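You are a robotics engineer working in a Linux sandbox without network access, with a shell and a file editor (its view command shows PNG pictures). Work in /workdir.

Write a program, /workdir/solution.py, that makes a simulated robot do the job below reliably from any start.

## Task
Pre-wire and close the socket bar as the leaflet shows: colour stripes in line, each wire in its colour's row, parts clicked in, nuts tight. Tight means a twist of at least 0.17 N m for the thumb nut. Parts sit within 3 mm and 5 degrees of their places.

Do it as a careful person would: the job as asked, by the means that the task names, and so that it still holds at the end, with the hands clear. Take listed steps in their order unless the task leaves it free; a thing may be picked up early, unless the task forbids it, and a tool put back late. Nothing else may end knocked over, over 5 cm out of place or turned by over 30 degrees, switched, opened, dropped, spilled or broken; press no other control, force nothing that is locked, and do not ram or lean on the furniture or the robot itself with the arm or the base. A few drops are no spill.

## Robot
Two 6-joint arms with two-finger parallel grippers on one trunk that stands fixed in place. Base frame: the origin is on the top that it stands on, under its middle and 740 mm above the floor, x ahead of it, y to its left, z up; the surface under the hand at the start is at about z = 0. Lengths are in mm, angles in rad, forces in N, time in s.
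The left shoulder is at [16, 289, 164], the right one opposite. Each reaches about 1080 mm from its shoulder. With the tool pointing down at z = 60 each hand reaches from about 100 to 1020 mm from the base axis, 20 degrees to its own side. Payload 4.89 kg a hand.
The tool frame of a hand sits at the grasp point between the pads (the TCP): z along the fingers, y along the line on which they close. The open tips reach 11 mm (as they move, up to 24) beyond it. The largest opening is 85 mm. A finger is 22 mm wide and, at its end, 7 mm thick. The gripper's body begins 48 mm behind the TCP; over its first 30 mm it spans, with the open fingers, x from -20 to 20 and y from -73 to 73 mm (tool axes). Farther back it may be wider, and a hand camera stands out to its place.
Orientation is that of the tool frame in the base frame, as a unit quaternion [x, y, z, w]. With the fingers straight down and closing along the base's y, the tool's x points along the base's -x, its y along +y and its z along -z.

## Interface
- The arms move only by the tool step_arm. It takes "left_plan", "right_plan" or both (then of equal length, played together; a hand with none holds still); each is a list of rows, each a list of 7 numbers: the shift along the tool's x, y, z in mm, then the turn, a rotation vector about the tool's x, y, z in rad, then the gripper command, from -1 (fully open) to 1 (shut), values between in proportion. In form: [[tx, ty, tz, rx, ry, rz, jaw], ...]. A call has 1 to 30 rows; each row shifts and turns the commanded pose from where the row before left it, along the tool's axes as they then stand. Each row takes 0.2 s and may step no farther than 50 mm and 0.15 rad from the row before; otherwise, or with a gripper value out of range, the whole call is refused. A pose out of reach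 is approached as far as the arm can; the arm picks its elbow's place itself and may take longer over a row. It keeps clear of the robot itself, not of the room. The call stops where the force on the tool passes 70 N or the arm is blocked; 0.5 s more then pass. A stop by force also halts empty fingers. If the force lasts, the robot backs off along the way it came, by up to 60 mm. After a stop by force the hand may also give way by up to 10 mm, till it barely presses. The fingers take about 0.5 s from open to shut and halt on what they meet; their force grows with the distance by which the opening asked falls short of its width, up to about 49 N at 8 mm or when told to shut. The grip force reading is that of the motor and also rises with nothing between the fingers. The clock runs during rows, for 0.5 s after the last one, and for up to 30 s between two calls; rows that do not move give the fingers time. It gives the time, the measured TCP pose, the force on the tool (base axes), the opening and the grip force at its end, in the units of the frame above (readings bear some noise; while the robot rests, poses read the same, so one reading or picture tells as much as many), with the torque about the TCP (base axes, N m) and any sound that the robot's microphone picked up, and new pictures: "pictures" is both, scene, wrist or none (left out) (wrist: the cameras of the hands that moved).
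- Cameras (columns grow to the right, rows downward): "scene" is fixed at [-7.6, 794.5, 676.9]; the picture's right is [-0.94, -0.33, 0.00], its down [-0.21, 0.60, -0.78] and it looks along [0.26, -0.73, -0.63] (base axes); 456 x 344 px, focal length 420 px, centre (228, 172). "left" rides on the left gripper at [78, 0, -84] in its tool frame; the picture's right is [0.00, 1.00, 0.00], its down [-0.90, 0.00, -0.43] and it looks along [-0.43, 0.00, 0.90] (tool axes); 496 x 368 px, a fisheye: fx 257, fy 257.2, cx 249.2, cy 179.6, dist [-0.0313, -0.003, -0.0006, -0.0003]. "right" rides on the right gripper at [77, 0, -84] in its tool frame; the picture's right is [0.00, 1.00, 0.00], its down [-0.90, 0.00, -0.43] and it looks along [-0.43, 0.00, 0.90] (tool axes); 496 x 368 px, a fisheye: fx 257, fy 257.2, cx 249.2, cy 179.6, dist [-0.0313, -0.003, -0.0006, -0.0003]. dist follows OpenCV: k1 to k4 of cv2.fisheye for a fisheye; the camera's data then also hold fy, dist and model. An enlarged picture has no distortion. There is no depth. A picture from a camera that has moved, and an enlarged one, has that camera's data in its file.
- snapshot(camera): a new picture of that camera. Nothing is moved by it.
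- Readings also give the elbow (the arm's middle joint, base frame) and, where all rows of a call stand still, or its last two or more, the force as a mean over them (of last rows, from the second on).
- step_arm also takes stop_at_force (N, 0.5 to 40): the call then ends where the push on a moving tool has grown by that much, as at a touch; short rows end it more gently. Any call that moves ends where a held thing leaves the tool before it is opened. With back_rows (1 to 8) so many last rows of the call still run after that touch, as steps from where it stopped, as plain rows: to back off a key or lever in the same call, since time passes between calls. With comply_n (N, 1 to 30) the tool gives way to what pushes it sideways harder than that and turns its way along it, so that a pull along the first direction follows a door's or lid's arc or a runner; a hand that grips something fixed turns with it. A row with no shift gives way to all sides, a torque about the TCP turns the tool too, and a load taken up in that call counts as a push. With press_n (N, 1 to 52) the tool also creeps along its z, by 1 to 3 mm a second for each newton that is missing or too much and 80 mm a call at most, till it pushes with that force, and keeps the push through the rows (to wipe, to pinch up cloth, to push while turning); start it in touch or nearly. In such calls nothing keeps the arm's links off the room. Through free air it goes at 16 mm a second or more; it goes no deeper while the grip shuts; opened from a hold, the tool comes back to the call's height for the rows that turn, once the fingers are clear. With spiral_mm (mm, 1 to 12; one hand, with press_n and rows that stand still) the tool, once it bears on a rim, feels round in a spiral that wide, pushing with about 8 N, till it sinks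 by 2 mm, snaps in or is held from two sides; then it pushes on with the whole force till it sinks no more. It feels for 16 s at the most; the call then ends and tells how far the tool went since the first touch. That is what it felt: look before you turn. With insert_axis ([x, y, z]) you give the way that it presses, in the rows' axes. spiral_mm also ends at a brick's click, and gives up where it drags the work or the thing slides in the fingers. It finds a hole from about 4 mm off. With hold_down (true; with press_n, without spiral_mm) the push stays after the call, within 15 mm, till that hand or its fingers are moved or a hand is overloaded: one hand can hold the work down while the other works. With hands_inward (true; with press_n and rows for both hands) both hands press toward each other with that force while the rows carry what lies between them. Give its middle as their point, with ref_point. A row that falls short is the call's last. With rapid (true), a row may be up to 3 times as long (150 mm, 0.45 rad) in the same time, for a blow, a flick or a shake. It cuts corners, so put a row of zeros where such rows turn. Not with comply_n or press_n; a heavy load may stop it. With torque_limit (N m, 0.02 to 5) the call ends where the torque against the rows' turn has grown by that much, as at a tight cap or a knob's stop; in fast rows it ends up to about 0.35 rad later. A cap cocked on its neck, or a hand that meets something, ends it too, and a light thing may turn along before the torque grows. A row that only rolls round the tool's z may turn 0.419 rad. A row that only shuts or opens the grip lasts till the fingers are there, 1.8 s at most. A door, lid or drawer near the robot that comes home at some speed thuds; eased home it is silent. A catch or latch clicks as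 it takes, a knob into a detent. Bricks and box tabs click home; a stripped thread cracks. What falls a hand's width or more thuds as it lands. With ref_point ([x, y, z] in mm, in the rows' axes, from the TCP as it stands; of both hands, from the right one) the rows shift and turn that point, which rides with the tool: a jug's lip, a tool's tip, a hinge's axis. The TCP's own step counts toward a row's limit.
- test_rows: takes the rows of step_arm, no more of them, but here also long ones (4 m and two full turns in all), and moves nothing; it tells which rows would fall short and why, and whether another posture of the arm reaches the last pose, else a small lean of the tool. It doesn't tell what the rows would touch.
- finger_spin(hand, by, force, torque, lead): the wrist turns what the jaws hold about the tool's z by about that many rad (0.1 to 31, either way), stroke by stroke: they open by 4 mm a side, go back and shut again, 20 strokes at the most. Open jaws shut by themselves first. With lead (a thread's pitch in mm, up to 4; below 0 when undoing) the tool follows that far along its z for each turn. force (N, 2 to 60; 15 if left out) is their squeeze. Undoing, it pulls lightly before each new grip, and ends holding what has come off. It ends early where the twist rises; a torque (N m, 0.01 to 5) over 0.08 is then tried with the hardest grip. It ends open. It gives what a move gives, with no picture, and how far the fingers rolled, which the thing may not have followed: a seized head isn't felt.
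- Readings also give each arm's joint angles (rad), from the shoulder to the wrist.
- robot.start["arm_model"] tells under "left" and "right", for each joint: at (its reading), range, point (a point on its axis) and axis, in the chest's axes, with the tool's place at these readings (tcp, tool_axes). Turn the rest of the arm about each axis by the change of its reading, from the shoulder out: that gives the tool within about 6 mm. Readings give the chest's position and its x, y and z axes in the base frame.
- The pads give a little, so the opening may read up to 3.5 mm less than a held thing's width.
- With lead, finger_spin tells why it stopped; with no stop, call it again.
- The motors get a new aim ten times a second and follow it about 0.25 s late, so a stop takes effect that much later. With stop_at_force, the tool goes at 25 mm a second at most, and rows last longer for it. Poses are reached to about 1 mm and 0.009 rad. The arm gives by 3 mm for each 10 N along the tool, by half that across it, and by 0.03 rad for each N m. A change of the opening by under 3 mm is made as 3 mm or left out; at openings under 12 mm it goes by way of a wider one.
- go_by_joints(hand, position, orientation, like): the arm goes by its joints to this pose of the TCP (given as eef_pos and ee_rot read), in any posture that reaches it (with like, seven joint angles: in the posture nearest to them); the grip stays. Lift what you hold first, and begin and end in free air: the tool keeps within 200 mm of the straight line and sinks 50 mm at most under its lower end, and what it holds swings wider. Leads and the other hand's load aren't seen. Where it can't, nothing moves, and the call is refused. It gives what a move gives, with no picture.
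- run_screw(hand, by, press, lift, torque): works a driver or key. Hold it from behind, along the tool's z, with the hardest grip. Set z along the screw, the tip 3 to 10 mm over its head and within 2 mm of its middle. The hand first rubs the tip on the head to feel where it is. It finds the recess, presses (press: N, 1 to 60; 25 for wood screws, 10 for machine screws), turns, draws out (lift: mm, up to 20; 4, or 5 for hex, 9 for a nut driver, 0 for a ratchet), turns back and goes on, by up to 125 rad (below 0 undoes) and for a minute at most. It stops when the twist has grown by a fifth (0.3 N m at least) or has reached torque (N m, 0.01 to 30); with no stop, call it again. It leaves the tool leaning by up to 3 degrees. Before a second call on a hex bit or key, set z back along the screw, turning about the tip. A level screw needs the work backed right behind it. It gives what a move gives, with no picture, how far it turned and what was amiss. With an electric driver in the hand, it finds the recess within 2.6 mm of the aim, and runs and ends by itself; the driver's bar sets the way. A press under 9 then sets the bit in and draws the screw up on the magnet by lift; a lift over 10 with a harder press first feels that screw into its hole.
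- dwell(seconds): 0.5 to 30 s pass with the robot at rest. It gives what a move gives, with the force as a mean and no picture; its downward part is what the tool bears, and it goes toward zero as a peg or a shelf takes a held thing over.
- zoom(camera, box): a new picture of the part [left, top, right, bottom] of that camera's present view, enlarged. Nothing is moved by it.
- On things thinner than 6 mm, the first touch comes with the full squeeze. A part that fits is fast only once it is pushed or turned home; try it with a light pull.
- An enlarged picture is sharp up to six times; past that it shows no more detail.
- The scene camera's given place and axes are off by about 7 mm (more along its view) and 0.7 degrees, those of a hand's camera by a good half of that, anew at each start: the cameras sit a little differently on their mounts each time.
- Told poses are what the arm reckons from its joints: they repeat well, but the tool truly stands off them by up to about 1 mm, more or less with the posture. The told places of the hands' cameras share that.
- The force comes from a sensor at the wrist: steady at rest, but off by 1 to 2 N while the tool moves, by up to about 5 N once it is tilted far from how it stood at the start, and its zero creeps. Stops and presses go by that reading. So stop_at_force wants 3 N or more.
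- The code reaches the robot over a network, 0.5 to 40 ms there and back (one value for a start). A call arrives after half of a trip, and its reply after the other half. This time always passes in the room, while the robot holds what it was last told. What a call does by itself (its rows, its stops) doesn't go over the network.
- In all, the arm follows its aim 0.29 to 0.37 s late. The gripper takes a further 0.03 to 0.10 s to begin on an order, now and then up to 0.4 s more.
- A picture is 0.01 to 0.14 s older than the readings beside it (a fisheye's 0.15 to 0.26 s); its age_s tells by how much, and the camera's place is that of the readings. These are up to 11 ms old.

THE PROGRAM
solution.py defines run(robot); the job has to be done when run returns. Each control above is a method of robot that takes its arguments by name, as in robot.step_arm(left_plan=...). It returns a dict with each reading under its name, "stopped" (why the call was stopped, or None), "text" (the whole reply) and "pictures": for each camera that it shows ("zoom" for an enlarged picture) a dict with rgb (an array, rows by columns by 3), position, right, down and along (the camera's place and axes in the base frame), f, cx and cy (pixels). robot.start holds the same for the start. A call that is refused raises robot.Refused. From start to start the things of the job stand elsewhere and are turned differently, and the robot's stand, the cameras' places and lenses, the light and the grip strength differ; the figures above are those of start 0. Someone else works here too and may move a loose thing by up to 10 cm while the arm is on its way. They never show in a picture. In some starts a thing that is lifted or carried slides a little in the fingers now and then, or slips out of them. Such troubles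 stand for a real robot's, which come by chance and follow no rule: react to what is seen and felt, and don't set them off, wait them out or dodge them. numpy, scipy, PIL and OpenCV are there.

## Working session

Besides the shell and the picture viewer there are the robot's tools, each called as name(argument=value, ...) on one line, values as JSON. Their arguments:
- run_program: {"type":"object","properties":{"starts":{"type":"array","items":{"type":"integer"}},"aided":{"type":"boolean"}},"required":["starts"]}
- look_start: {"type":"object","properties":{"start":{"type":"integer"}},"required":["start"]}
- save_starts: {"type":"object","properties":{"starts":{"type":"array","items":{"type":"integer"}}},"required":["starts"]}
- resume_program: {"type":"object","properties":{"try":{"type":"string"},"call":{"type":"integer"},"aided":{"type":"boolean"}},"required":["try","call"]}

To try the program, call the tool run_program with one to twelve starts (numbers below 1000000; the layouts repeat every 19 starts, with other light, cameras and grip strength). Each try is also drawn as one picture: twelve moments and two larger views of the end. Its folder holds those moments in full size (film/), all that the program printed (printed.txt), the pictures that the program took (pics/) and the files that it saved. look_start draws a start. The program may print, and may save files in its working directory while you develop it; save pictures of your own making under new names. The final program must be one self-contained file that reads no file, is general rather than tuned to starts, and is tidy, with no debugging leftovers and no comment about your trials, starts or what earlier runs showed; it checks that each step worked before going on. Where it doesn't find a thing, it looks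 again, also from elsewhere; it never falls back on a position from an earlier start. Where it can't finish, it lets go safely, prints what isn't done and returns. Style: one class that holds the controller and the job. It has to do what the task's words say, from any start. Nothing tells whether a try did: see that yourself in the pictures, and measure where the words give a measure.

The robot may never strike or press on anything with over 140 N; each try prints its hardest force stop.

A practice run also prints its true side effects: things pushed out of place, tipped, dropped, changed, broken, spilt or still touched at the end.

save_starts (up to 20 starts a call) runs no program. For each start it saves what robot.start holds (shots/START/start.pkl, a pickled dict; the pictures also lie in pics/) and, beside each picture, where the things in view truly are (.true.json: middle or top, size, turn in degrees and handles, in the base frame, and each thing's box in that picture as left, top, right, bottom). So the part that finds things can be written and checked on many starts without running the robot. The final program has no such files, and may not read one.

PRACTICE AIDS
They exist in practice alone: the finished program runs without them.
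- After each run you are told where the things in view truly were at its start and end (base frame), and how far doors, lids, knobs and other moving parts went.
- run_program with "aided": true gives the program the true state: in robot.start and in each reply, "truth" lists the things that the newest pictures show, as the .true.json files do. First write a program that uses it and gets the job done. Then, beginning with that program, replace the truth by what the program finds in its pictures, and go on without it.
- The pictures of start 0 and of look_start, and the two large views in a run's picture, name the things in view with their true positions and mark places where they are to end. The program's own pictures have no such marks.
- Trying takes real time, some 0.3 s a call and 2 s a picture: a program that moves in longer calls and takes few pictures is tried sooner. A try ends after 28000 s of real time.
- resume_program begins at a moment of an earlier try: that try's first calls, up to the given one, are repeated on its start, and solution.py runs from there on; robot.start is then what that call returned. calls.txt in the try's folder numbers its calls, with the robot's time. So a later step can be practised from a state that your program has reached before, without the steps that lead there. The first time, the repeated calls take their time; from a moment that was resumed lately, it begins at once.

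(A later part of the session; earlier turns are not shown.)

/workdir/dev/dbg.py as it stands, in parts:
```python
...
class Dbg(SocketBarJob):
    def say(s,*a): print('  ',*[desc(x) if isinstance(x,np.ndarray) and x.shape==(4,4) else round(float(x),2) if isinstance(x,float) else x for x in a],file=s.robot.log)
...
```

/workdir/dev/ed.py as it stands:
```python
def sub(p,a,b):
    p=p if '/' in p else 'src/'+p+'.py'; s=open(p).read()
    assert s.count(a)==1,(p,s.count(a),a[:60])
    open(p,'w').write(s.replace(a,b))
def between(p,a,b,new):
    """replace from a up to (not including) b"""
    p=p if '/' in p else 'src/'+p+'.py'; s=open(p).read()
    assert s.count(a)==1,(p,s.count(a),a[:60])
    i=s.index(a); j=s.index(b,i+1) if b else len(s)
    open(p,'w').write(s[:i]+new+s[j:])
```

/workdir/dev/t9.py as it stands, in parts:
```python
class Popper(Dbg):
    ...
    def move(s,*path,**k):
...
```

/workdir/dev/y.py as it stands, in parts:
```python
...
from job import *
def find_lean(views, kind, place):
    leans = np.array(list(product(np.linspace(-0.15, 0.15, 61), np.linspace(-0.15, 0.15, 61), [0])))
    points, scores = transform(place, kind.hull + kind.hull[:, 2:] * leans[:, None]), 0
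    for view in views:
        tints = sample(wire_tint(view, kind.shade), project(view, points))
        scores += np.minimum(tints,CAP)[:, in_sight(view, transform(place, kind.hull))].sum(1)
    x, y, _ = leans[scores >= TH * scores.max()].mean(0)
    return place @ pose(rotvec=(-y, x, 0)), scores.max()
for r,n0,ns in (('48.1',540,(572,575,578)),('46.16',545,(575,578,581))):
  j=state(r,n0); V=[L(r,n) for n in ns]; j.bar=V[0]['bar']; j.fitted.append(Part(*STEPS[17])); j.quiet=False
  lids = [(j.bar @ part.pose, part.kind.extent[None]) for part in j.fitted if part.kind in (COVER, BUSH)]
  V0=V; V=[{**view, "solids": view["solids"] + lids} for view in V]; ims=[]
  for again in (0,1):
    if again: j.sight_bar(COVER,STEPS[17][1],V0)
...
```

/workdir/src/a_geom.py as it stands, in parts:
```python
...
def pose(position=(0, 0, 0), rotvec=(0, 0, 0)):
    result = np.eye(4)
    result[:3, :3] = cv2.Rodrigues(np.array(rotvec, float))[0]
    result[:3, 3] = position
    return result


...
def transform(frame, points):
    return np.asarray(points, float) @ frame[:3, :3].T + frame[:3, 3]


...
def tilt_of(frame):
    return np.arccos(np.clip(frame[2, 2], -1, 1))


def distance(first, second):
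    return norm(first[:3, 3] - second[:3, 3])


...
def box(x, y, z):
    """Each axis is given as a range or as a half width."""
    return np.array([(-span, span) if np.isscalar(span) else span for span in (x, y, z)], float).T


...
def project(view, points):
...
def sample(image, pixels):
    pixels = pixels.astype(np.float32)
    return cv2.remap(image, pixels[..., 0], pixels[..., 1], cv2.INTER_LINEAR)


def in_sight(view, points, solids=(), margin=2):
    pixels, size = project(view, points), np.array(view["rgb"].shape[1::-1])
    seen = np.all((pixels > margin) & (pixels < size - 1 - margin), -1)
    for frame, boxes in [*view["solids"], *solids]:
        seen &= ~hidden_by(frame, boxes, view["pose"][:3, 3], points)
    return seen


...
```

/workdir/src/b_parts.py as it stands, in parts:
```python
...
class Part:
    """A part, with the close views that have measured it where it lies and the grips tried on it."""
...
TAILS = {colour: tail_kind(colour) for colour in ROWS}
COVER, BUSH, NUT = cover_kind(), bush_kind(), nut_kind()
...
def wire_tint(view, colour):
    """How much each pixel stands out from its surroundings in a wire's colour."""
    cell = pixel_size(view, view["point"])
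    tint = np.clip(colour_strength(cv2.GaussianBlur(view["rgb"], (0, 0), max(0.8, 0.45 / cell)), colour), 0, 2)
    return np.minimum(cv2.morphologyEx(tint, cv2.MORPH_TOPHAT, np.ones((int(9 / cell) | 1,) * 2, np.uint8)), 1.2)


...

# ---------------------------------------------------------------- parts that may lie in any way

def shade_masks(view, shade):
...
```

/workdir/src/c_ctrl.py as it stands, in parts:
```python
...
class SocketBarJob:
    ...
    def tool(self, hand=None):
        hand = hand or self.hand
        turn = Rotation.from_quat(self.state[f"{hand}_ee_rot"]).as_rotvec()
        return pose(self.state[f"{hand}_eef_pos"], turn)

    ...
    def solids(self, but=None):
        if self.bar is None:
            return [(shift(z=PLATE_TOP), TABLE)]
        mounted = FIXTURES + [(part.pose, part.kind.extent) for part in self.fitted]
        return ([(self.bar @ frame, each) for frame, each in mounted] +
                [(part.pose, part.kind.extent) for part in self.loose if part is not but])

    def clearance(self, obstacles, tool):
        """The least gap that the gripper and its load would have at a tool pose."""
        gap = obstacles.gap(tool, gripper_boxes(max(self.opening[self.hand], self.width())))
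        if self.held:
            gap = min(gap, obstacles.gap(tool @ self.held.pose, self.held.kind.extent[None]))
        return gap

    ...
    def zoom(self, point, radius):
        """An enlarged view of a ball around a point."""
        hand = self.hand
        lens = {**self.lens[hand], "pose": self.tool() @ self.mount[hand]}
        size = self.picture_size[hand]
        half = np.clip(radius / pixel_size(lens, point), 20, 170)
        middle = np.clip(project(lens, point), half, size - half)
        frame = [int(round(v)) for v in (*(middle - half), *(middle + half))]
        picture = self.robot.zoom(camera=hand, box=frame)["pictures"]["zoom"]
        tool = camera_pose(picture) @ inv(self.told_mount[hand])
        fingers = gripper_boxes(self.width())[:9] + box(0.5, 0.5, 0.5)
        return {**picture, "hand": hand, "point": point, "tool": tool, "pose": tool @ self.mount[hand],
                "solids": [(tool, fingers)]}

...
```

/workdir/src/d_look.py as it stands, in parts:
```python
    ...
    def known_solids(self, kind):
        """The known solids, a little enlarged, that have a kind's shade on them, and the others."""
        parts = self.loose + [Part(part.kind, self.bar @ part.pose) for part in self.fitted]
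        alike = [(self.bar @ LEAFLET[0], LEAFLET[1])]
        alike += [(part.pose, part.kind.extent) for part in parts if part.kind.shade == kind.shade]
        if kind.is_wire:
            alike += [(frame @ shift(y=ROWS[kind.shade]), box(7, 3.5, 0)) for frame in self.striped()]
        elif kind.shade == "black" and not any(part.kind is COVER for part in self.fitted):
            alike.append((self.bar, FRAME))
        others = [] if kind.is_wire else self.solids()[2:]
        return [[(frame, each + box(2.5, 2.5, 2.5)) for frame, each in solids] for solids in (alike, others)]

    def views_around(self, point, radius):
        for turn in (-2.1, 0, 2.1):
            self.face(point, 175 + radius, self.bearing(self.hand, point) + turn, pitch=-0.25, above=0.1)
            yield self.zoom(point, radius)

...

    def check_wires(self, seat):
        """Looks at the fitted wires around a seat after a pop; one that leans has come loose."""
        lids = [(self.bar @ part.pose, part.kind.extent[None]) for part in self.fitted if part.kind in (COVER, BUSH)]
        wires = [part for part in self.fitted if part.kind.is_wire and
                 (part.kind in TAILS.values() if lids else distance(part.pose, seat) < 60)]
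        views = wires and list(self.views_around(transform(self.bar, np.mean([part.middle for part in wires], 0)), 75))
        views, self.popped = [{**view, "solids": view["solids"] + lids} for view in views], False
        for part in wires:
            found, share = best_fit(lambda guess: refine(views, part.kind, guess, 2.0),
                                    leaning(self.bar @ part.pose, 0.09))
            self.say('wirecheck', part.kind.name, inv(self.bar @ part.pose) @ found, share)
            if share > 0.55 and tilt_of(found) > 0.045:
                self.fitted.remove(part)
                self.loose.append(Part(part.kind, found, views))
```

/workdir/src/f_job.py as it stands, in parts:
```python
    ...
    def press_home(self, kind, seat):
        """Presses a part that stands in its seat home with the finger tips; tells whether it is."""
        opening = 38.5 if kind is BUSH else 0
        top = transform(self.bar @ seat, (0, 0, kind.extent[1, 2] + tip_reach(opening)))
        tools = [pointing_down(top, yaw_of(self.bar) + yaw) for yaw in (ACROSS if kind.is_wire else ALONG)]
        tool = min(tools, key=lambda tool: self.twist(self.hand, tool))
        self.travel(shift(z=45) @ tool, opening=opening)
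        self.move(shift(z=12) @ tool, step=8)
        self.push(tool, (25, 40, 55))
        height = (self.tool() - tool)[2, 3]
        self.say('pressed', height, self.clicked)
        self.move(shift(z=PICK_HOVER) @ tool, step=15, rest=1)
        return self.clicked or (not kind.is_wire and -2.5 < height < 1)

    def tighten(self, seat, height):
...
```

```bash
cd /workdir && PYTHONPATH=dev python3 - <<'EOP'
from ed import *
sub('b_parts',"""# ---------------------------------------------------------------- parts that may lie in any way
""",'''def find_lean(views, kind, place):
    """Pose of a wire whose tips are at a place, from which it may lean."""
    leans = np.array(list(product(np.linspace(-0.15, 0.15, 61), np.linspace(-0.15, 0.15, 61), [0])))
    points, scores = transform(place, kind.hull + kind.hull[:, 2:] * leans[:, None]), 0
    for view in views:
        tints = sample(wire_tint(view, kind.shade), project(view, points))
        scores += tints[:, in_sight(view, transform(place, kind.hull))].sum(1)
    x, y, _ = leans[scores >= 0.8 * scores.max()].mean(0)
    return place @ pose(rotvec=(-y, x, 0))


# ---------------------------------------------------------------- parts that may lie in any way
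''')
sub('c_ctrl',"""        return {**picture, "hand": hand, "point": point, "tool": tool, "pose": tool @ self.mount[hand],
                "solids": [(tool, fingers)]}""",
"""        return {**picture, "hand": hand, "point": point, "tool": tool, "pose": tool @ self.mount[hand],
                "solids": [(tool, fingers), *self.lids()]}""")
sub('c_ctrl',"""    def clearance(self, obstacles, tool):""",'''    def lids(self):
        """The fitted parts that hide the wires, as solids."""
        return [(self.bar @ part.pose, part.kind.extent[None] - box(2, 2, 2))
                for part in self.fitted if part.kind in (COVER, BUSH)]

    def clearance(self, obstacles, tool):''')
between('d_look',"    def check_wires(self, seat):",None,'''    def check_wires(self, seat):
        """Looks at the fitted wires around a seat after a pop; one that leans has come loose."""
        wires = [part for part in self.fitted if part.kind.is_wire and
                 (part.kind in TAILS.values() if self.lids() else distance(part.pose, seat) < 60)]
        views = wires and list(self.views_around(transform(self.bar, np.mean([part.middle for part in wires], 0)), 75))
        self.popped = False
        for part in wires:
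            found = find_lean(views, part.kind, self.bar @ part.pose)
            self.say('wirecheck', part.kind.name, inv(self.bar @ part.pose) @ found)
            if tilt_of(found) * part.kind.extent[1, 2] > 1.8:
                self.fitted.remove(part)
                self.loose.append(Part(part.kind, found, views))
''')
sub('d_look',"""        elif kind.shade == "black" and not any(part.kind is COVER for part in self.fitted):""","""        elif kind.shade == "black" and not self.lids():""")
sub('f_job',"opening = 38.5 if kind is BUSH else 0","opening = 41 if kind is BUSH else 0")
sub('f_job',"""        self.say('pressed', height, self.clicked)
""","""        self.say('pressed', height, self.clicked)
        self.move(self.tool())
        self.move(opening=opening + 13)
""")
EOP
grep -n '"solids"' src/*.py
```

```text
src/a_geom.py:221:    for frame, boxes in [*view["solids"], *solids]:
src/b_parts.py:423:    fingers = [(tool, each) for tool, boxes in view["solids"] for each in boxes]
src/c_ctrl.py:228:                "solids": [(tool, fingers), *self.lids()]}
src/d_look.py:214:        view["solids"].append((view["tool"] @ self.held.pose, self.held.kind.extent[None] + box(1, 1, 1)))
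```

```bash
cd /workdir && PYTHONPATH=dev python3 - <<'EOP'
from ed import *
sub('b_parts',"""for tool, boxes in view["solids"] for each in boxes]""","""for tool, boxes in view["solids"][:1] for each in boxes]""")
EOP
./mk full; cp -r src /tmp/src_49; cat dev/truth.py; ls runs/046_start1 | grep -v '^v0'
```

```text
built
import json
for i in range(19):
    T={}
    for c in ['scene','left','right']:
        for t in json.load(open(f'shots/{i}/pics/000_{c}.true.json'))['things']:
            T[(t['name'],tuple(t['centre']))]=t
    print(i)
    for k,t in T.items():
        if 'link' in k[0] and 'green' not in k[0]: continue
        print('   ',t['name'],t['centre'],t['size'],t['yaw'],t['tilt'],{a:b for a,b in t.items() if a not in('name','centre','size','yaw','tilt','box')})
calls.txt
film
film.png
log.txt
pics
printed.txt
solution.py
states.pkl
```

run_program(starts=[200,201,202,203,204,205,206,207,208,209])

```text
start 200: the program ran to its end; ended at 1368 s after 652 calls; force stops 0; side effects: none; picture: runs/049_start200/film.png
truly, at the start (base frame, mm): back cover middle [425.0, 206.0, 28.0], turned -91.0 degrees; switch module middle [207.0, 235.0, 21.0], turned -13.0 degrees; socket module middle [210.0, 34.0, 21.0], turned 128.0 degrees; socket module middle [289.0, 459.0, 19.0], turned 88.0 degrees; socket module middle [327.0, 298.0, 21.0], turned -162.0 degrees; green link wire middle [280.0, -132.0, 24.0], turned -90.0 degrees; green link wire middle [280.0, -186.0, 24.0], turned -90.0 degrees; green link wire middle [280.0, -240.0, 24.0], turned -90.0 degrees; blue link wire middle [325.0, -132.0, 24.0], turned -90.0 degrees; blue link wire middle [325.0, -186.0, 24.0], turned -90.0 degrees; blue link wire middle [325.0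, -240.0, 24.0], turned -90.0 degrees; red link wire middle [235.0, -132.0, 24.0], turned -90.0 degrees; red link wire middle [235.0, -186.0, 24.0], turned -90.0 degrees; red link wire middle [235.0, -240.0, 24.0], turned -90.0 degrees; red tail wire middle [233.0, -280.0, 45.0], turned -90.0 degrees; green tail wire middle [278.0, -280.0, 45.0], turned -90.0 degrees
truly, at the end (base frame, mm): back cover middle [299.0, 69.0, 41.0], turned -90.0 degrees; switch module middle [299.0, 141.0, 22.0], turned -90.0 degrees; socket module middle [299.0, -3.0, 22.0], turned -90.0 degrees; socket module middle [299.0, 93.0, 22.0], turned -90.0 degrees; socket module middle [299.0, 45.0, 22.0], turned -90.0 degrees; green link wire middle [299.0, 21.0, 41.0], turned -90.0 degrees; green link wire middle [299.0, 69.0, 41.0], turned -90.0 degrees; green link wire middle [299.0, 117.0, 41.0], turned -90.0 degrees; blue link wire middle [314.0, 69.0, 41.0], turned -91.0 degrees; blue link wire middle [314.0, 117.0, 41.0], turned -90.0 degrees; blue link wire middle [314.0, 21.0, 41.0], turned -90.0 degrees; red link wire middle [284.0, 21.0, 41.0], turned -90.0 degrees; red link wire middle [284.0, 117.0, 41.0], turned -90.0 degrees; red link wire middle [284.0, 69.0, 41.0], turned -90.0 degrees; red tail wire middle [284.0, 153.0, 64.0], turned -46.0 degrees; green tail wire middle [299.0, 153.0, 63.0], turned -87.0 degrees
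The socket bar is assembled.

start 201: the program ran to its end; ended at 1299 s after 603 calls; force stops 0; side effects: none; picture: runs/049_start201/film.png
truly, at the start (base frame, mm): back cover middle [440.0, 140.0, 28.0], turned -89.0 degrees; switch module middle [265.0, 477.0, 21.0], turned -113.0 degrees; socket module middle [219.0, 365.0, 21.0], turned 113.0 degrees; socket module middle [340.0, 469.0, 21.0], turned 85.0 degrees; socket module middle [335.0, 355.0, 21.0], turned -86.0 degrees; green link wire middle [280.0, -82.0, 24.0], turned -90.0 degrees; green link wire middle [280.0, -136.0, 24.0], turned -90.0 degrees; green link wire middle [280.0, -190.0, 24.0], turned -90.0 degrees; blue link wire middle [325.0, -82.0, 24.0], turned -90.0 degrees; blue link wire middle [325.0, -136.0, 24.0], turned -90.0 degrees; blue link wire middle [325.0, -190.0, 24.0], turned -90.0 degrees; red link wire middle [235.0, -82.0, 24.0], turned -90.0 degrees; red link wire middle [235.0, -136.0, 24.0], turned -90.0 degrees; red link wire middle [235.0, -190.0, 24.0], turned -90.0 degrees; red tail wire middle [233.0, -230.0, 45.0], turned -90.0 degrees; green tail wire middle [278.0, -230.0, 45.0], turned -90.0 degrees
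truly, at the end (base frame, mm): back cover middle [300.0, 119.0, 41.0], turned -90.0 degrees; switch module middle [300.0, 191.0, 22.0], turned -90.0 degrees; socket module middle [300.0, 95.0, 22.0], turned -89.0 degrees; socket module middle [300.0, 143.0, 22.0], turned -90.0 degrees; socket module middle [300.0, 47.0, 22.0], turned -90.0 degrees; green link wire middle [300.0, 71.0, 41.0], turned -89.0 degrees; green link wire middle [300.0, 119.0, 41.0], turned -90.0 degrees; green link wire middle [300.0, 167.0, 41.0], turned -90.0 degrees; blue link wire middle [315.0, 119.0, 41.0], turned -90.0 degrees; blue link wire middle [315.0, 167.0, 41.0], turned -89.0 degrees; blue link wire middle [315.0, 71.0, 41.0], turned -90.0 degrees; red link wire middle [285.0, 71.0, 41.0], turned -89.0 degrees; red link wire middle [285.0, 167.0, 41.0], turned -90.0 degrees; red link wire middle [285.0, 119.0, 41.0], turned -90.0 degrees; red tail wire middle [285.0, 203.0, 63.0], turned -90.0 degrees; green tail wire middle [300.0, 203.0, 63.0], turned 128.0 degrees
The socket bar is assembled.

start 202: the program ran to its end; ended at 1244 s after 574 calls; force stops 0; side effects: none; picture: runs/049_start202/film.png
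truly, at the start (base frame, mm): back cover middle [440.0, 40.0, 28.0], turned -89.0 degrees; switch module middle [233.0, 371.0, 21.0], turned -2.0 degrees; socket module middle [224.0, 215.0, 21.0], turned -35.0 degrees; socket module middle [298.0, 453.0, 13.0], turned 121.0 degrees; socket module middle [325.0, 303.0, 21.0], turned -37.0 degrees; green link wire middle [280.0, -182.0, 24.0], turned -90.0 degrees; green link wire middle [280.0, -236.0, 24.0], turned -90.0 degrees; green link wire middle [280.0, -290.0, 24.0], turned -90.0 degrees; blue link wire middle [325.0, -182.0, 24.0], turned -90.0 degrees; blue link wire middle [325.0, -236.0, 24.0], turned -90.0 degrees; blue link wire middle [325.0, -290.0, 24.0], turned -90.0 degrees; red link wire middle [235.0, -182.0, 24.0], turned -90.0 degrees; red link wire middle [235.0, -236.0, 24.0], turned -90.0 degrees; red link wire middle [235.0, -290.0, 24.0], turned -90.0 degrees; red tail wire middle [233.0, -330.0, 45.0], turned -90.0 degrees; green tail wire middle [278.0, -330.0, 45.0], turned -90.0 degrees
truly, at the end (base frame, mm): back cover middle [300.0, 19.0, 41.0], turned -90.0 degrees; switch module middle [299.0, 91.0, 22.0], turned -90.0 degrees; socket module middle [300.0, -53.0, 22.0], turned -90.0 degrees; socket module middle [299.0, 43.0, 22.0], turned -90.0 degrees; socket module middle [300.0, -5.0, 22.0], turned -90.0 degrees; green link wire middle [300.0, -29.0, 41.0], turned -90.0 degrees; green link wire middle [300.0, 19.0, 41.0], turned -90.0 degrees; green link wire middle [299.0, 67.0, 41.0], turned -89.0 degrees; blue link wire middle [315.0, 19.0, 41.0], turned -90.0 degrees; blue link wire middle [314.0, 67.0, 41.0], turned -89.0 degrees; blue link wire middle [315.0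, -29.0, 41.0], turned -89.0 degrees; red link wire middle [285.0, -29.0, 41.0], turned -90.0 degrees; red link wire middle [284.0, 67.0, 41.0], turned -90.0 degrees; green tail wire middle [299.0, 103.0, 63.0], turned -16.0 degrees; blue tail wire middle [314.0, 103.0, 63.0], turned -11.0 degrees; cable bush middle [300.0, 103.0, 65.0], turned -90.0 degrees
The socket bar is assembled.

start 203: the program ran to its end; ended at 1242 s after 585 calls; force stops 0; side effects: none; picture: runs/049_start203/film.png
truly, at the start (base frame, mm): back cover middle [413.0, 89.0, 28.0], turned 76.0 degrees; switch module middle [250.0, 440.0, 21.0], turned -88.0 degrees; socket module middle [210.0, 240.0, 21.0], turned 49.0 degrees; socket module middle [259.0, 512.0, 19.0], turned 52.0 degrees; socket module middle [352.0, 555.0, 13.0], turned 106.0 degrees; green link wire middle [280.0, -82.0, 24.0], turned -90.0 degrees; green link wire middle [280.0, -136.0, 24.0], turned -90.0 degrees; green link wire middle [280.0, -190.0, 24.0], turned -90.0 degrees; blue link wire middle [325.0, -82.0, 24.0], turned -90.0 degrees; blue link wire middle [325.0, -136.0, 24.0], turned -90.0 degrees; blue link wire middle [325.0, -190.0, 24.0], turned -90.0 degrees; red link wire middle [235.0, -82.0, 24.0], turned -90.0 degrees; red link wire middle [235.0, -136.0, 24.0], turned -90.0 degrees; red link wire middle [235.0, -190.0, 24.0], turned -90.0 degrees; red tail wire middle [233.0, -230.0, 45.0], turned -90.0 degrees; green tail wire middle [278.0, -230.0, 45.0], turned -90.0 degrees
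truly, at the end (base frame, mm): back cover middle [300.0, 121.0, 41.0], turned -90.0 degrees; switch module middle [299.0, 192.0, 22.0], turned -89.0 degrees; socket module middle [300.0, 96.0, 22.0], turned -90.0 degrees; socket module middle [299.0, 144.0, 22.0], turned -89.0 degrees; green link wire middle [300.0, 72.0, 41.0], turned -90.0 degrees; blue link wire middle [314.0, 120.0, 41.0], turned -90.0 degrees; blue link wire middle [314.0, 168.0, 41.0], turned -90.0 degrees; red tail wire middle [284.0, 204.0, 63.0], turned -90.0 degrees; green tail wire middle [299.0, 204.0, 63.0], turned -45.0 degrees; blue tail wire middle [314.0, 204.0, 63.0], turned -90.0 degrees; cable bush middle [300.0, 205.0, 65.0], turned 90.0 degrees; thumb nut middle [299.0, 242.0, 69.0], turned 176.0 degrees; thumb nut middle [300.0, -2.0, 69.0], turned 74.0 degrees; red tape gun middle [154.0, -581.0, 29.0], turned 10.0 degrees
The socket bar is assembled.

start 204: the program ran to its end; ended at 1344 s after 654 calls; force stops 0; side effects: none; picture: runs/049_start204/film.png
truly, at the start (base frame, mm): back cover middle [440.0, 90.0, 28.0], turned -89.0 degrees; switch module middle [284.0, 378.0, 21.0], turned 23.0 degrees; socket module middle [211.0, 395.0, 21.0], turned 16.0 degrees; socket module middle [357.0, 409.0, 21.0], turned -13.0 degrees; socket module middle [330.0, 265.0, 21.0], turned -111.0 degrees; green link wire middle [280.0, -132.0, 24.0], turned -90.0 degrees; green link wire middle [280.0, -186.0, 24.0], turned -90.0 degrees; green link wire middle [280.0, -240.0, 24.0], turned -90.0 degrees; blue link wire middle [325.0, -132.0, 24.0], turned -90.0 degrees; blue link wire middle [325.0, -186.0, 24.0], turned -90.0 degrees;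 blue link wire middle [325.0, -240.0, 24.0], turned -90.0 degrees; red link wire middle [235.0, -132.0, 24.0], turned -90.0 degrees; red link wire middle [235.0, -186.0, 24.0], turned -90.0 degrees; red link wire middle [235.0, -240.0, 24.0], turned -90.0 degrees; red tail wire middle [233.0, -280.0, 45.0], turned -90.0 degrees; green tail wire middle [278.0, -280.0, 45.0], turned -90.0 degrees
truly, at the end (base frame, mm): back cover middle [300.0, 70.0, 41.0], turned -90.0 degrees; switch module middle [299.0, 142.0, 22.0], turned -90.0 degrees; socket module middle [300.0, 46.0, 22.0], turned -90.0 degrees; socket module middle [300.0, 94.0, 22.0], turned -90.0 degrees; socket module middle [300.0, -2.0, 22.0], turned -90.0 degrees; green link wire middle [300.0, 22.0, 41.0], turned -90.0 degrees; green link wire middle [300.0, 70.0, 41.0], turned -90.0 degrees; green link wire middle [299.0, 118.0, 41.0], turned -90.0 degrees; blue link wire middle [315.0, 70.0, 41.0], turned 90.0 degrees; blue link wire middle [314.0, 118.0, 41.0], turned -90.0 degrees; blue link wire middle [315.0, 22.0, 41.0], turned -90.0 degrees; red link wire middle [285.0, 22.0, 41.0], turned -89.0 degrees; red link wire middle [284.0, 118.0, 41.0], turned -90.0 degrees; red link wire middle [285.0, 70.0, 41.0], turned -90.0 degrees; red tail wire middle [284.0, 154.0, 63.0], turned -45.0 degrees; green tail wire middle [299.0, 154.0, 63.0], turned -45.0 degrees
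The socket bar is assembled.

start 205: the program ran to its end; ended at 1276 s after 627 calls; force stops 0; side effects: none; picture: runs/049_start205/film.png
truly, at the start (base frame, mm): back cover middle [440.0, -10.0, 28.0], turned -89.0 degrees; switch module middle [301.0, 209.0, 21.0], turned 165.0 degrees; socket module middle [234.0, 154.0, 21.0], turned 78.0 degrees; socket module middle [221.0, 364.0, 19.0], turned 137.0 degrees; socket module middle [322.0, 400.0, 13.0], turned 131.0 degrees; green link wire middle [280.0, -232.0, 24.0], turned -90.0 degrees; green link wire middle [280.0, -286.0, 24.0], turned -90.0 degrees; green link wire middle [280.0, -340.0, 24.0], turned -90.0 degrees; blue link wire middle [325.0, -232.0, 24.0], turned -90.0 degrees; blue link wire middle [325.0, -286.0, 24.0], turned -90.0 degrees; blue link wire middle [325.0, -340.0, 24.0], turned -90.0 degrees; red link wire middle [235.0, -232.0, 24.0], turned -90.0 degrees; red link wire middle [235.0, -286.0, 24.0], turned -90.0 degrees; red link wire middle [235.0, -340.0, 24.0], turned -90.0 degrees; red tail wire middle [233.0, -380.0, 45.0], turned -90.0 degrees; green tail wire middle [278.0, -380.0, 45.0], turned -90.0 degrees
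truly, at the end (base frame, mm): back cover middle [300.0, -31.0, 41.0], turned -90.0 degrees; switch module middle [299.0, 41.0, 22.0], turned -90.0 degrees; socket module middle [299.0, -103.0, 22.0], turned -89.0 degrees; socket module middle [299.0, -55.0, 22.0], turned -90.0 degrees; socket module middle [299.0, -7.0, 22.0], turned -90.0 degrees; green link wire middle [299.0, -79.0, 41.0], turned -90.0 degrees; green link wire middle [299.0, -31.0, 41.0], turned -91.0 degrees; green link wire middle [299.0, 17.0, 41.0], turned -90.0 degrees; blue link wire middle [314.0, -31.0, 41.0], turned -90.0 degrees; blue link wire middle [314.0, 17.0, 41.0], turned -90.0 degrees; blue link wire middle [314.0, -79.0, 41.0], turned -90.0 degrees; red tail wire middle [284.0, 53.0, 63.0], turned 45.0 degrees; green tail wire middle [299.0, 53.0, 63.0], turned -90.0 degrees; blue tail wire middle [314.0, 53.0, 63.0], turned -45.0 degrees; cable bush middle [300.0, 53.0, 65.0], turned -90.0 degrees; thumb nut middle [299.0, 91.0, 69.0], turned 142.0 degrees
The socket bar is assembled.

start 206: the program ran to its end; ended at 1207 s after 585 calls; force stops 0; side effects: none; picture: runs/049_start206/film.png
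truly, at the start (base frame, mm): back cover middle [440.0, -10.0, 28.0], turned -89.0 degrees; switch module middle [216.0, 267.0, 21.0], turned -24.0 degrees; socket module middle [202.0, 133.0, 21.0], turned -83.0 degrees; socket module middle [343.0, 203.0, 21.0], turned -34.0 degrees; socket module middle [276.0, 378.0, 16.0], turned 22.0 degrees; green link wire middle [280.0, -232.0, 24.0], turned -90.0 degrees; green link wire middle [280.0, -286.0, 24.0], turned -90.0 degrees; green link wire middle [280.0, -340.0, 24.0], turned -90.0 degrees; blue link wire middle [325.0, -232.0, 24.0], turned -90.0 degrees; blue link wire middle [325.0, -286.0, 24.0], turned -90.0 degrees; blue link wire middle [325.0, -340.0, 24.0], turned -90.0 degrees; red link wire middle [235.0, -232.0, 24.0], turned -90.0 degrees; red link wire middle [235.0, -286.0, 24.0], turned -90.0 degrees; red link wire middle [235.0, -340.0, 24.0], turned -90.0 degrees; red tail wire middle [233.0, -380.0, 45.0], turned -90.0 degrees; green tail wire middle [278.0, -380.0, 45.0], turned -90.0 degrees
truly, at the end (base frame, mm): back cover middle [301.0, -29.0, 41.0], turned -90.0 degrees; socket module middle [300.0, -54.0, 22.0], turned -90.0 degrees; socket module middle [300.0, -6.0, 22.0], turned -89.0 degrees; blue link wire middle [315.0, -30.0, 41.0], turned -90.0 degrees; blue link wire middle [315.0, 18.0, 41.0], turned -90.0 degrees; blue link wire middle [315.0, -78.0, 41.0], turned -90.0 degrees; green tail wire middle [300.0, 54.0, 63.0], turned -89.0 degrees; cable bush middle [300.0, 55.0, 65.0], turned -90.0 degrees; thumb nut middle [299.0, 92.0, 69.0], turned -93.0 degrees; thumb nut middle [301.0, -152.0, 69.0], turned -22.0 degrees
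The socket bar is assembled.

start 207: the program ran to its end; ended at 1207 s after 574 calls; force stops 0; side effects: none; picture: runs/049_start207/film.png
truly, at the start (base frame, mm): back cover middle [440.0, 90.0, 28.0], turned -89.0 degrees; switch module middle [208.0, 401.0, 21.0], turned -127.0 degrees; socket module middle [251.0, 325.0, 21.0], turned 19.0 degrees; socket module middle [321.0, 402.0, 21.0], turned 78.0 degrees; socket module middle [340.0, 319.0, 21.0], turned -113.0 degrees; green link wire middle [280.0, -132.0, 24.0], turned -90.0 degrees; green link wire middle [280.0, -186.0, 24.0], turned -90.0 degrees; green link wire middle [280.0, -240.0, 24.0], turned -90.0 degrees; blue link wire middle [325.0, -132.0, 24.0], turned -90.0 degrees; blue link wire middle [325.0, -186.0, 24.0], turned -90.0 degrees; blue link wire middle [325.0, -240.0, 24.0], turned -90.0 degrees; red link wire middle [235.0, -132.0, 24.0], turned -90.0 degrees; red link wire middle [235.0, -186.0, 24.0], turned -90.0 degrees; red link wire middle [235.0, -240.0, 24.0], turned -90.0 degrees; red tail wire middle [233.0, -280.0, 45.0], turned -90.0 degrees; green tail wire middle [278.0, -280.0, 45.0], turned -90.0 degrees
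truly, at the end (base frame, mm): back cover middle [300.0, 70.0, 41.0], turned -90.0 degrees; switch module middle [299.0, 142.0, 22.0], turned -90.0 degrees; socket module middle [300.0, 46.0, 22.0], turned -90.0 degrees; socket module middle [299.0, 94.0, 22.0], turned -90.0 degrees; socket module middle [300.0, -2.0, 22.0], turned -90.0 degrees; green link wire middle [300.0, 22.0, 41.0], turned -90.0 degrees; green link wire middle [299.0, 70.0, 41.0], turned -90.0 degrees; green link wire middle [299.0, 118.0, 41.0], turned -90.0 degrees; blue link wire middle [314.0, 70.0, 41.0], turned -90.0 degrees; blue link wire middle [314.0, 118.0, 41.0], turned -90.0 degrees; blue link wire middle [315.0, 22.0, 41.0], turned -90.0 degrees; red link wire middle [285.0, 22.0, 41.0], turned -90.0 degrees; red link wire middle [284.0, 118.0, 41.0], turned -90.0 degrees; red link wire middle [284.0, 70.0, 41.0], turned -90.0 degrees; red tail wire middle [284.0, 154.0, 63.0], turned -44.0 degrees; green tail wire middle [299.0, 154.0, 63.0], turned -45.0 degrees
The socket bar is assembled.

start 208: the program ran to its end; ended at 1729 s after 739 calls; force stops 0; side effects: none; picture: runs/049_start208/film.png
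truly, at the start (base frame, mm): back cover middle [376.0, -19.0, 28.0], turned -90.0 degrees; switch module middle [205.0, 284.0, 21.0], turned -60.0 degrees; socket module middle [218.0, 139.0, 21.0], turned 177.0 degrees; socket module middle [335.0, 290.0, 21.0], turned -89.0 degrees; socket module middle [252.0, 394.0, 13.0], turned -85.0 degrees; green link wire middle [280.0, -232.0, 24.0], turned -90.0 degrees; green link wire middle [280.0, -286.0, 24.0], turned -90.0 degrees; green link wire middle [280.0, -340.0, 24.0], turned -90.0 degrees; blue link wire middle [325.0, -232.0, 24.0], turned -90.0 degrees; blue link wire middle [325.0, -286.0, 24.0], turned -90.0 degrees; blue link wire middle [325.0, -340.0, 24.0], turned -90.0 degrees; red link wire middle [235.0, -232.0, 24.0], turned -90.0 degrees; red link wire middle [235.0, -286.0, 24.0], turned -90.0 degrees; red link wire middle [235.0, -340.0, 24.0], turned -90.0 degrees; red tail wire middle [233.0, -380.0, 45.0], turned -90.0 degrees; green tail wire middle [278.0, -380.0, 45.0], turned -90.0 degrees
truly, at the end (base frame, mm): back cover middle [491.0, -59.0, 28.0], turned -86.0 degrees; switch module middle [399.0, -172.0, 31.0], turned -143.0 degrees; socket module middle [284.0, -259.0, 32.0], turned -143.0 degrees; socket module middle [322.0, -230.0, 32.0], turned -143.0 degrees; socket module middle [361.0, -201.0, 32.0], turned -143.0 degrees; green link wire middle [303.0, -245.0, 51.0], turned -143.0 degrees; green link wire middle [341.0, -216.0, 51.0], turned -143.0 degrees; green link wire middle [380.0, -187.0, 50.0], turned -142.0 degrees; blue link wire middle [350.0, -228.0, 51.0], turned -143.0 degrees; blue link wire middle [389.0, -199.0, 50.0], turned -143.0 degrees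; blue link wire middle [312.0, -257.0, 51.0], turned -142.0 degrees; red link wire middle [294.0, -233.0, 51.0], turned -143.0 degrees; red link wire middle [371.0, -175.0, 50.0], turned -143.0 degrees; red link wire middle [332.0, -204.0, 51.0], turned -142.0 degrees; red tail wire middle [400.0, -153.0, 72.0], turned -7.0 degrees; green tail wire middle [490.0, 17.0, 51.0], turned 43.0 degrees
Stopped: the blue tail could not be fitted. Not fitted: blue tail, back cover, cable bush, thumb nut, thumb nut

start 209: the program ran to its end; ended at 2401 s after 1281 calls; force stops 0; side effects: none; picture: runs/049_start209/film.png
truly, at the start (base frame, mm): back cover middle [469.0, 19.0, 28.0], turned -87.0 degrees; switch module middle [216.0, 264.0, 21.0], turned 23.0 degrees; socket module middle [199.0, 77.0, 21.0], turned 88.0 degrees; socket module middle [324.0, 246.0, 21.0], turned -41.0 degrees; socket module middle [206.0, 388.0, 13.0], turned -147.0 degrees; green link wire middle [280.0, -232.0, 24.0], turned -90.0 degrees; green link wire middle [280.0, -286.0, 24.0], turned -90.0 degrees; green link wire middle [280.0, -340.0, 24.0], turned -90.0 degrees; blue link wire middle [325.0, -232.0, 24.0], turned -90.0 degrees; blue link wire middle [325.0, -286.0, 24.0], turned -90.0 degrees; blue link wire middle [325.0, -340.0, 24.0], turned -90.0 degrees; red link wire middle [235.0, -232.0, 24.0], turned -90.0 degrees; red link wire middle [235.0, -286.0, 24.0], turned -90.0 degrees; red link wire middle [235.0, -340.0, 24.0], turned -90.0 degrees; red tail wire middle [233.0, -380.0, 45.0], turned -90.0 degrees; green tail wire middle [278.0, -380.0, 45.0], turned -90.0 degrees
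truly, at the end (base frame, mm): back cover middle [307.0, 6.0, 47.0], turned -94.0 degrees; socket module middle [305.0, -18.0, 28.0], turned -94.0 degrees; green link wire middle [304.0, -42.0, 47.0], turned -94.0 degrees; green link wire middle [307.0, 6.0, 47.0], turned -95.0 degrees; green link wire middle [311.0, 54.0, 47.0], turned -94.0 degrees; blue link wire middle [322.0, 5.0, 47.0], turned -94.0 degrees; blue link wire middle [326.0, 52.0, 47.0], turned -94.0 degrees; blue link wire middle [319.0, -43.0, 47.0], turned -94.0 degrees; red tail wire middle [299.0, 91.0, 70.0], turned 45.0 degrees; green tail wire middle [313.0, 90.0, 69.0], turned -96.0 degrees; blue tail wire middle [328.0, 89.0, 69.0], turned -43.0 degrees; cable bush middle [314.0, 90.0, 72.0], turned 86.0 degrees; thumb nut middle [307.0, 116.0, 75.0], turned 61.0 degrees; thumb nut middle [298.0, -116.0, 75.0], turned 95.0 degrees; socket bar board middle [345.0, -30.0, 9.0], turned -90.0 degrees
Stopped: the thumb nut could not be fitted. Not fitted: thumb nut
```

```bash
cd /workdir && python3 dev/an.py 49 140 9
```

```text
## 200 layout 10
  spirals 4
  1/103 inspect socket module [288.86 462.66 30.38] r[0. 0.] yaw -85.62 0.68 d 7.71
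  1/112 examine socket module [288.18 463.33 31.83] r[ 0.33 -17.86] yaw -92.28 misfit -1 share 0.96 from [289.77 467.77 11.69]
  1/114 plan socket module left last True cost 4.28 w 45 lean 0.31 0.0 roll 0 
  1/114 plan socket module left last True cost 2.88 w 45 lean 0.31 0.0 roll 0 
  1/127 examine socket module [288.45 463.51 31.63] r[ 0.29 -17.74] yaw -92.15 misfit -1 share 0.93 from [288.1 459.34 19.45]
  1/127 plan socket module left last True cost 2.85 w 45 lean 0.31 0.0 roll 0 
  ... 24
  17/577 bar [ 0. -1.48 0. ] r[0. 0.] yaw 0.08 0.45
  17/578 held [-0.13 0.09 -2.39] r[-0.09 -0.21] yaw -0.00 0.91
  19/641 spiral [0.2 1.72 6.36] False [0.0, -0.02, 0.01]
## 201 layout 11
  spirals 6
  -/28 cal left 6 [-6.99 -1.5 0.71 -0.03 0.12 0.11] 0.07 [300.03 119.38 20.4 ] r[0. 0.] yaw 90.05
  13/394 held [-0.01 -0.77 -6.04] r[-0.24 0.02] yaw 0.00 0.8
  13/397 spiral [ 0.09 -2.35 6.33] False [0.32, 0.13, 0.01]
  13/401 held [ 0.02 0. -5.36] r[-0.2 0.03] yaw -0.00 0.84
  13/402 entry [-0.32 -1.17] [-0.36 0.04 0.01]
  13/404 spiral [ 1.83 1.09 11.09] False [-0.01, 0.25, 0.01]
  ... 14
  17/533 released 1.51 clicked False
  17/537 pressed 0.28 True
  17/538 #538 890s step r [297.8, 202.3, 94.4] y89.8 t0.3 F[1.5, 0.1, 1.2] o41.6 g0.1 stopped in row 1 (right hand): the held thing left the tool; th
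## 202 layout 12
  spirals 5
  13/390 held [-0. -0.63 -5.38] r[-0.44 -0.02] yaw -0.00 0.92
  13/393 spiral [ 0.82 -2.04 5.36] False [0.14, -0.04, -0.01]
  13/400 spiral [1.12 1.83 3.95] False [-0.12, 0.1, 0.0]
  15/442 held [ 0.11 -0.5 -3.57] r[-0.09 0.13] yaw -0.06 0.9
  15/443 entry [ 1.01 -0.06] [ 0.35 -0.29 -0.15]
  15/445 spiral [ 1.88 -2.07 3.74] False [0.27, -0.09, -0.02]
  17/505 released 1.56 clicked False
  17/508 pressed -0.68 True
## 203 layout 13
  spirals 3
  2/134 inspect socket module [252.57 524.76 17.43] r[0. 0.] yaw -123.65 0.39 d 10.5
  2/144 examine socket module [258.8 514.67 32.07] r[ 7.66 -10.17] yaw -127.70 misfit -1 share 0.85 from [258.19 519.72 11.72]
  17/513 released 1.87 clicked False
  17/517 pressed -0.3 True
  18/543 spiral [ 0.9 -0.38 6.4 ] False [0.02, 0.02, -0.03]
  19/553 plan thumb nut right last False cost 10.22 w 24.8 lean 0.26 0.26 roll 0 
  19/570 bar [-2.46 -2.85 0.04] r[0. 0.] yaw 0.00 0.43
## 204 layout 14
  spirals 2
  12/367 RETRY the blue link has turned in the fingers
  12/376 strays [279.86 364.85 10.34]
  12/385 examine blue link [280.42 342.56 9.89] r[-89.81 -0.22] yaw -0.79 misfit 0.22 share 0.63 from [279.86 364.85 10.34]
  12/391 plan blue link right last False cost 30.66 w 27.3 lean 0.01 0.0 roll 0 
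  12/398 floor [-0.13 -0.04 -2.12]
  12/405 #405 620s step r [283.8, 350.5, 35.6] y-0.6 t0.8 F[0.2, -0.4, 1.6] o0.0 g31.6 stopped in row 1 (right hand): the held thing left the tool; t
  ... 16
  17/588 pressed -0.21 True
  17/589 #589 932s step l [300.2, 153.9, 94.6] y-90.3 t0.1 F[-0.1, 1.0, 1.5] o38.0 g0.0 stopped in row 1 (left hand): the held thing left the tool; t
  19/641 held [ 0.36 0.15 -3.75] r[ 0.01 -0.16] yaw 0.00 0.99
## 205 layout 15
  1/118 held [ 0.32 -0.14 9.08] r[-0.01 0.08] yaw 0.09 0.98
  2/129 inspect socket module [224.96 370.61 17.78] r[0. 0.] yaw -40.75 0.75 d 8.95
  2/138 examine socket module [221.42 366.29 31.89] r[-8.76 -8.1 ] yaw -42.79 misfit -1 share 1.0 from [219.98 368.24 11.83]
  16/463 #463 709s step l [439.3, 12.2, 99.2] y-89.0 t0.2 F[0.1, -0.4, 0.3] o0.0 g27.3 stopped in row 4 (left hand): the held thing left the tool; th
  16/463 RETRY the back cover slipped out of the fingers
  16/468 strays
  ... 12
  18/560 inspect thumb nut [ 503.62 -345.97 15.85] r[0. 0.] yaw 172.34 0.48 d 0.63
  18/569 examine thumb nut [ 508.04 -345.55 17. ] r[ 0. -41.48] yaw -179.86 misfit 0.01 share 0.94 from [ 503.4 -346.35 7.89]
  18/569 plan thumb nut right last True cost 4.36 w 24.8 lean 0.72 0.0 roll 0 
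## 206 layout 16
  0/92 held [ 0.27 -0.48 2.8 ] r[-0.01 0.06] yaw 0.06 1.0
  1/104 inspect socket module [274.79 383.76 16.75] r[0. 0.] yaw -157.98 0.81 d 7.51
  1/108 locate socket module [274.53 384.64 14.36] r[0. 0.] yaw -158.06 0.28 d 2.55 misfit 0.72
  1/108 RETRY the socket module is not where it was
  1/113 strays [276.43 381.32 11.04]
  1/122 examine socket module [275.54 379.97 28.2 ] r[8.36 0.04] yaw -158.22 misfit -1 share 0.99 from [276.43 381.32 11.04]
  17/516 released 1.99 clicked False
  17/519 pressed 0.29 True
## 207 layout 17
  spirals 1
  0/81 plan switch module right last False cost 5.27 w 45 lean 0.0 0.0 roll 0 
  15/443 held [-0.13 -0.34 -8.16] r[-0.25 -0.13] yaw -0.04 0.73
  17/504 released 1.13 clicked False
  17/508 pressed -0.62 True
## 208 layout 18
  spirals 6
  15/434 held [ 0.02 -0.05 -3.66] r[0.02 0.01] yaw -0.01 0.93
  15/437 spiral [3.49 0.5 3.58] False [-0.25, 0.27, 0.04]
  15/447 spiral [ 2.69 0.78 12.1 ] False [-0.26, 0.26, 0.05]
  15/451 held [-0.08 0.16 -7.44] r[-0.15 -0.09] yaw 0.01 0.76
  15/452 entry [ 1.18 -0.68] [0.16 0.12 0.01]
  15/454 #454 744s step l [321.4, 55.0, 92.8] y1.7 t4.4 F[1.0, -0.8, 2.3] o3.6 g36.4 {'press_n': 20, 'spiral_mm': 3, 'insert_axis': [-0.0059042260996
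  ... 50
  15/736 examine blue tail [ 294.95 -454.25 -0.27] r[ 0.35 -81.03] yaw -115.11 misfit 0.05 share 0.92 from [ 310.52 -419.48 5.41]
  15/736 RETRY the blue tail can't be gripped where it lies
  15/736 STOPPED the blue tail could not be fitted
## 209 layout 0
  spirals 14
  1/113 #113 182s step r [205.8, 387.9, 43.1] y32.6 t0.1 F[-0.2, -0.2, 0.6] o56.8 g0.1 {'stop_at_force': 10} right hand out of reach, approached as 
  1/113 RETRY a finger met something beside the socket module
  17/522 released 2.28 clicked False
  17/527 pressed 1.17 False
  17/530 RETRY the cable bush is not home
  17/542 pressed 0.97 True
  ... 112
  19/1277 examine thumb nut [317.68 132.99 22.44] r[ 1.22 -64.15] yaw 17.48 misfit 1.35 share 0.56 from [318.96 136.25 14.65]
  19/1277 RETRY the thumb nut is not where it was
  19/1277 STOPPED the thumb nut could not be fitted
```

```bash
cd /workdir && cat dev/raw.sh; f(){ sed -e "s/'insert_axis': \[[^]]*\]//" -e 's/the force on the tool changed by as much as was asked[^h]*/TOUCH/' -e 's/step //' ; }; grep -A75 "===== 15" runs/049_start208/log.txt | grep -v "view " | f | cut -c1-260 | head -60
```

```text
#!/bin/bash
# raw.sh RUN.START FROM TO [width]
r=${1%%.*}; s=${1#*.}
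awk -v a=$2 -v b=$3 '/^#/{n=substr($1,2)+0} /^   view/{n=$2+0} n>=a&&n<=b&&!/^   view/' /workdir/runs/$(printf %03d $r)_start$s/log.txt | sed -E "s/, 'insert_axis[^}]*//; s/stopped in row [0-9]+ \((left|right) hand\)://; s/the force on the tool changed.*tool got/FSTOP/; s/; the commanded pose is now the measured one//; s/the (left|right) tool went since the first touch:/went/; s/ step / /; s/  +/ /g; s/\{'stop_at_force': ([0-9]+)\}/sf\1/; s/\{'press_n': 9, 'spiral_mm': 3\}/SPIRAL/; s/it sank and bears again, or is held from two sides/SANK/; s/hand out of reach, approached as far as the arm can/OOR/; s/[0-9]+s //" | cut -c1-${4:-150}
   ===== 15 blue tail
   plan blue tail left last True cost 0.94 w 3.3 lean 0.07 0.0 roll 0 [-3.54 -3.54 68.82] [ 84.  -15.    4.9] r[0. 0.] yaw 45.00
#422 651s l [318.7, -385.4, 162.6] y-119.3 t0.1 F[0.5, 1.3, 0.9] o12.7 g0.1  
   inspect blue tail [ 325.95 -381.71    7.96] r[-5.54  2.13] yaw 90.00 1.0 d 1.26
   plan blue tail left last True cost 1.08 w 3.3 lean 0.1 0.0 roll 0 [-3.54 -3.54 68.82] [ 84.  -15.    4.9] r[0. 0.] yaw 45.00
#426 663s l [322.3, -382.3, 132.1] y-44.7 t6.1 F[0.6, 0.9, 1.4] o12.7 g0.0  
   locate blue tail [ 325.73 -382.02    7.95] r[-4.52  3.23] yaw 89.90 1.0 d 0.37 misfit -0.0
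#428 664s l [324.5, -381.6, 107.1] y-44.8 t5.4 F[0.4, 0.4, 0.9] o12.7 g0.1  
#429 666s l [323.4, -381.8, 76.4] y-44.8 t5.4 F[0.8, 0.4, 0.7] o12.7 g0.1 {'stop_at_force': 10} 
#430 667s l [323.6, -381.8, 76.5] y-44.8 t5.6 F[1.3, 0.5, 1.1] o3.6 g36.2  
#431 669s l [322.3, -381.1, 130.6] y-44.8 t5.4 F[0.6, 0.5, -0.3] o3.6 g35.9  
#432 674s l [322.4, 53.6, 128.0] y-0.1 t0.1 F[0.0, 0.6, 0.8] o3.6 g35.6  
   bar [0.16 0.25 0.  ] r[0. 0.] yaw -0.06 0.98
   held [ 0.02 -0.05 -3.66] r[0.02 0.01] yaw -0.01 0.93
#435 676s l [320.9, 54.5, 103.5] y-0.1 t0.2 F[0.6, 0.6, 0.3] o3.6 g35.8  
   entry [0.14 0.1 ] [ 0.08 -0.05 -0.19]
#436 678s l [321.6, 54.2, 94.4] y-0.1 t0.1 F[0.6, 0.9, 2.2] o3.6 g35.8 {'stop_at_force': 11} stopped in row 8 (left hand): TOUCHhe commanded pose now lies on the row's line, as far along as the tool got
   lowered 4.38 off [ 0.97 -0.2 ]
#437 695s l [324.3, 55.0, 93.6] y-1.1 t1.0 F[-4.1, -2.1, 8.8] o3.6 g35.8 {'press_n': 20, 'spiral_mm': 3, }  the left tool went since the first touch: [2.7, 0.8, -1.0]
   spiral [3.49 0.5  3.58] False [-0.25, 0.27, 0.04]
#438 697s l [325.2, 54.9, 92.0] y-0.1 t0.6 F[-0.1, -0.2, 20.6] o3.6 g35.7  
#439 698s l [325.4, 54.8, 91.9] y-0.1 t0.6 F[-1.3, 0.6, 27.9] o3.6 g35.9  
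#440 698s l [325.6, 55.0, 91.9] y1.4 t0.6 F[-1.4, -1.4, 1.4] o3.6 g35.8  
#441 700s l [321.2, 55.4, 124.3] y1.4 t0.3 F[0.6, -0.1, 0.9] o3.6 g36.1  
#442 703s l [321.5, 54.6, 125.3] y0.3 t0.2 F[0.7, 0.6, 0.6] o3.6 g36.0  
   bar [0.55 1.34 0.  ] r[0. 0.] yaw 0.01 0.98
   held [-0.11 -0.17 -1.64] r[-0.27 -0.14] yaw -0.02 0.71
#445 704s l [319.2, 55.1, 102.7] y0.3 t0.2 F[0.3, 0.5, 1.1] o3.6 g36.0  
   entry [-0.06 -0.32] [ 0.19 -0.05  0.16]
#446 706s l [319.7, 54.9, 101.9] y0.3 t0.3 F[0.8, 0.9, 1.6] o3.6 g35.7 {'stop_at_force': 11} stopped in row 5 (left hand): TOUCHhe commanded pose now lies on the row's line, as far along as the tool got
   lowered 13.6 off [ 0.44 -0.39]
#447 723s l [322.0, 56.4, 100.4] y1.1 t0.6 F[-1.4, -1.3, 7.5] o3.6 g36.4 {'press_n': 20, 'spiral_mm': 3, }  the left tool went since the first touch: [2.4, 1.3, -1.4]
   spiral [ 2.69  0.78 12.1 ] False [-0.26, 0.26, 0.05]
#448 724s l [319.6, 57.3, 122.4] y0.3 t0.7 F[0.1, 0.9, 0.4] o3.6 g35.8  
#449 727s l [318.8, 56.0, 123.4] y0.2 t0.3 F[0.5, 0.9, 0.3] o3.6 g35.7  
   bar [-0.07 -0.16  0.  ] r[0. 0.] yaw 0.00 0.99
   held [-0.08  0.16 -7.44] r[-0.15 -0.09] yaw 0.01 0.76
#452 728s l [320.9, 54.8, 99.9] y0.3 t0.5 F[0.1, 1.9, 15.5] o3.6 g36.0  
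   entry [ 1.18 -0.68] [0.16 0.12 0.01]
#453 730s l [321.7, 54.5, 99.4] y0.3 t0.2 F[1.5, 1.1, 2.4] o3.6 g35.8 {'stop_at_force': 11} stopped in row 4 (left hand): TOUCHhe commanded pose now lies on the row's line, as far along as the tool got
   lowered 18.72 off [ 2.31 -0.98]
#454 744s l [321.4, 55.0, 92.8] y1.7 t4.4 F[1.0, -0.8, 2.3] o3.6 g36.4 {'press_n': 20, 'spiral_mm': 3, } stopped in row 2 (left hand): it sank and bears again, or is held from two sides; the commanded pose is now the measured one the left tool went since the f
   spiral [ 1.79 -0.63 12.12] False [-0.06, 0.15, 0.06]
#455 745s l [319.4, 55.8, 115.9] y0.3 t0.6 F[0.3, -0.1, -2.0] o3.6 g36.3  
#456 748s l [319.4, 55.9, 115.8] y0.3 t0.6 F[0.6, 0.1, -1.8] o3.6 g35.9  
   bar [-2.01 -0.19  0.  ] r[0. 0.] yaw -0.00 0.68
   held [0.08 0.1  1.41] r[0.08 0.07] yaw 0.01 0.91
#459 750s l [319.5, 53.9, 96.6] y0.3 t0.5 F[-2.5, 1.3, 0.3] o3.6 g35.7  
   entry [-0.81  0.33] [ 0.05  0.13 -0.06]
#460 751s l [320.4, 53.8, 94.4] y0.2 t0.5 F[0.7, 0.5, -1.6] o3.6 g35.6 {'stop_at_force': 11} stopped in row 5 (left hand): TOUCHhe commanded pose now lies on the row's line, as far along as the tool got
   lowered 12.2 off [0.09 0.36]
#461 768s l [323.5, 52.9, 92.7] y1.6 t0.4 F[0.9, 5.7, 6.5] o3.6 g36.1 {'press_n': 20, 'spiral_mm': 3, }  the left tool went since the first touch: [2.9, -0.8, -1.2]
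   spiral [ 3.32 -0.72 10.5 ] False [0.14, 0.18, -0.06]
#462 770s l [319.5, 53.4, 117.3] y1.1 t0.8 F[0.4, -0.3, -1.8] o3.6 g35.8  
   RETRY the blue tail does not go in
#463 770s l [319.5, 53.0, 129.4] y1.1 t0.8 F[0.4, 0.1, -2.8] o3.6 g36.0  
#464 774s l [399.7, 228.4, 106.9] y1.1 t0.8 F[0.7, 0.6, 0.4] o3.6 g35.3  
#465 778s l [400.0, 228.4, 69.8] y1.1 t0.8 F[1.0, 0.0, 1.3] o3.6 g36.0 {'stop_at_force': 4} stopped in row 15 (left hand): TOUCHhe commanded pose now lies on the row's line, as far along as the tool got
#466 779s l [400.0, 228.4, 69.8] y1.1 t0.8 F[0.7, 0.3, 0.9] o3.6 g35.5  
#467 781s l [400.0, 228.4, 69.8] y1.1 t0.8 F[0.7, 0.0, 0.5] o12.7 g0.1  
```

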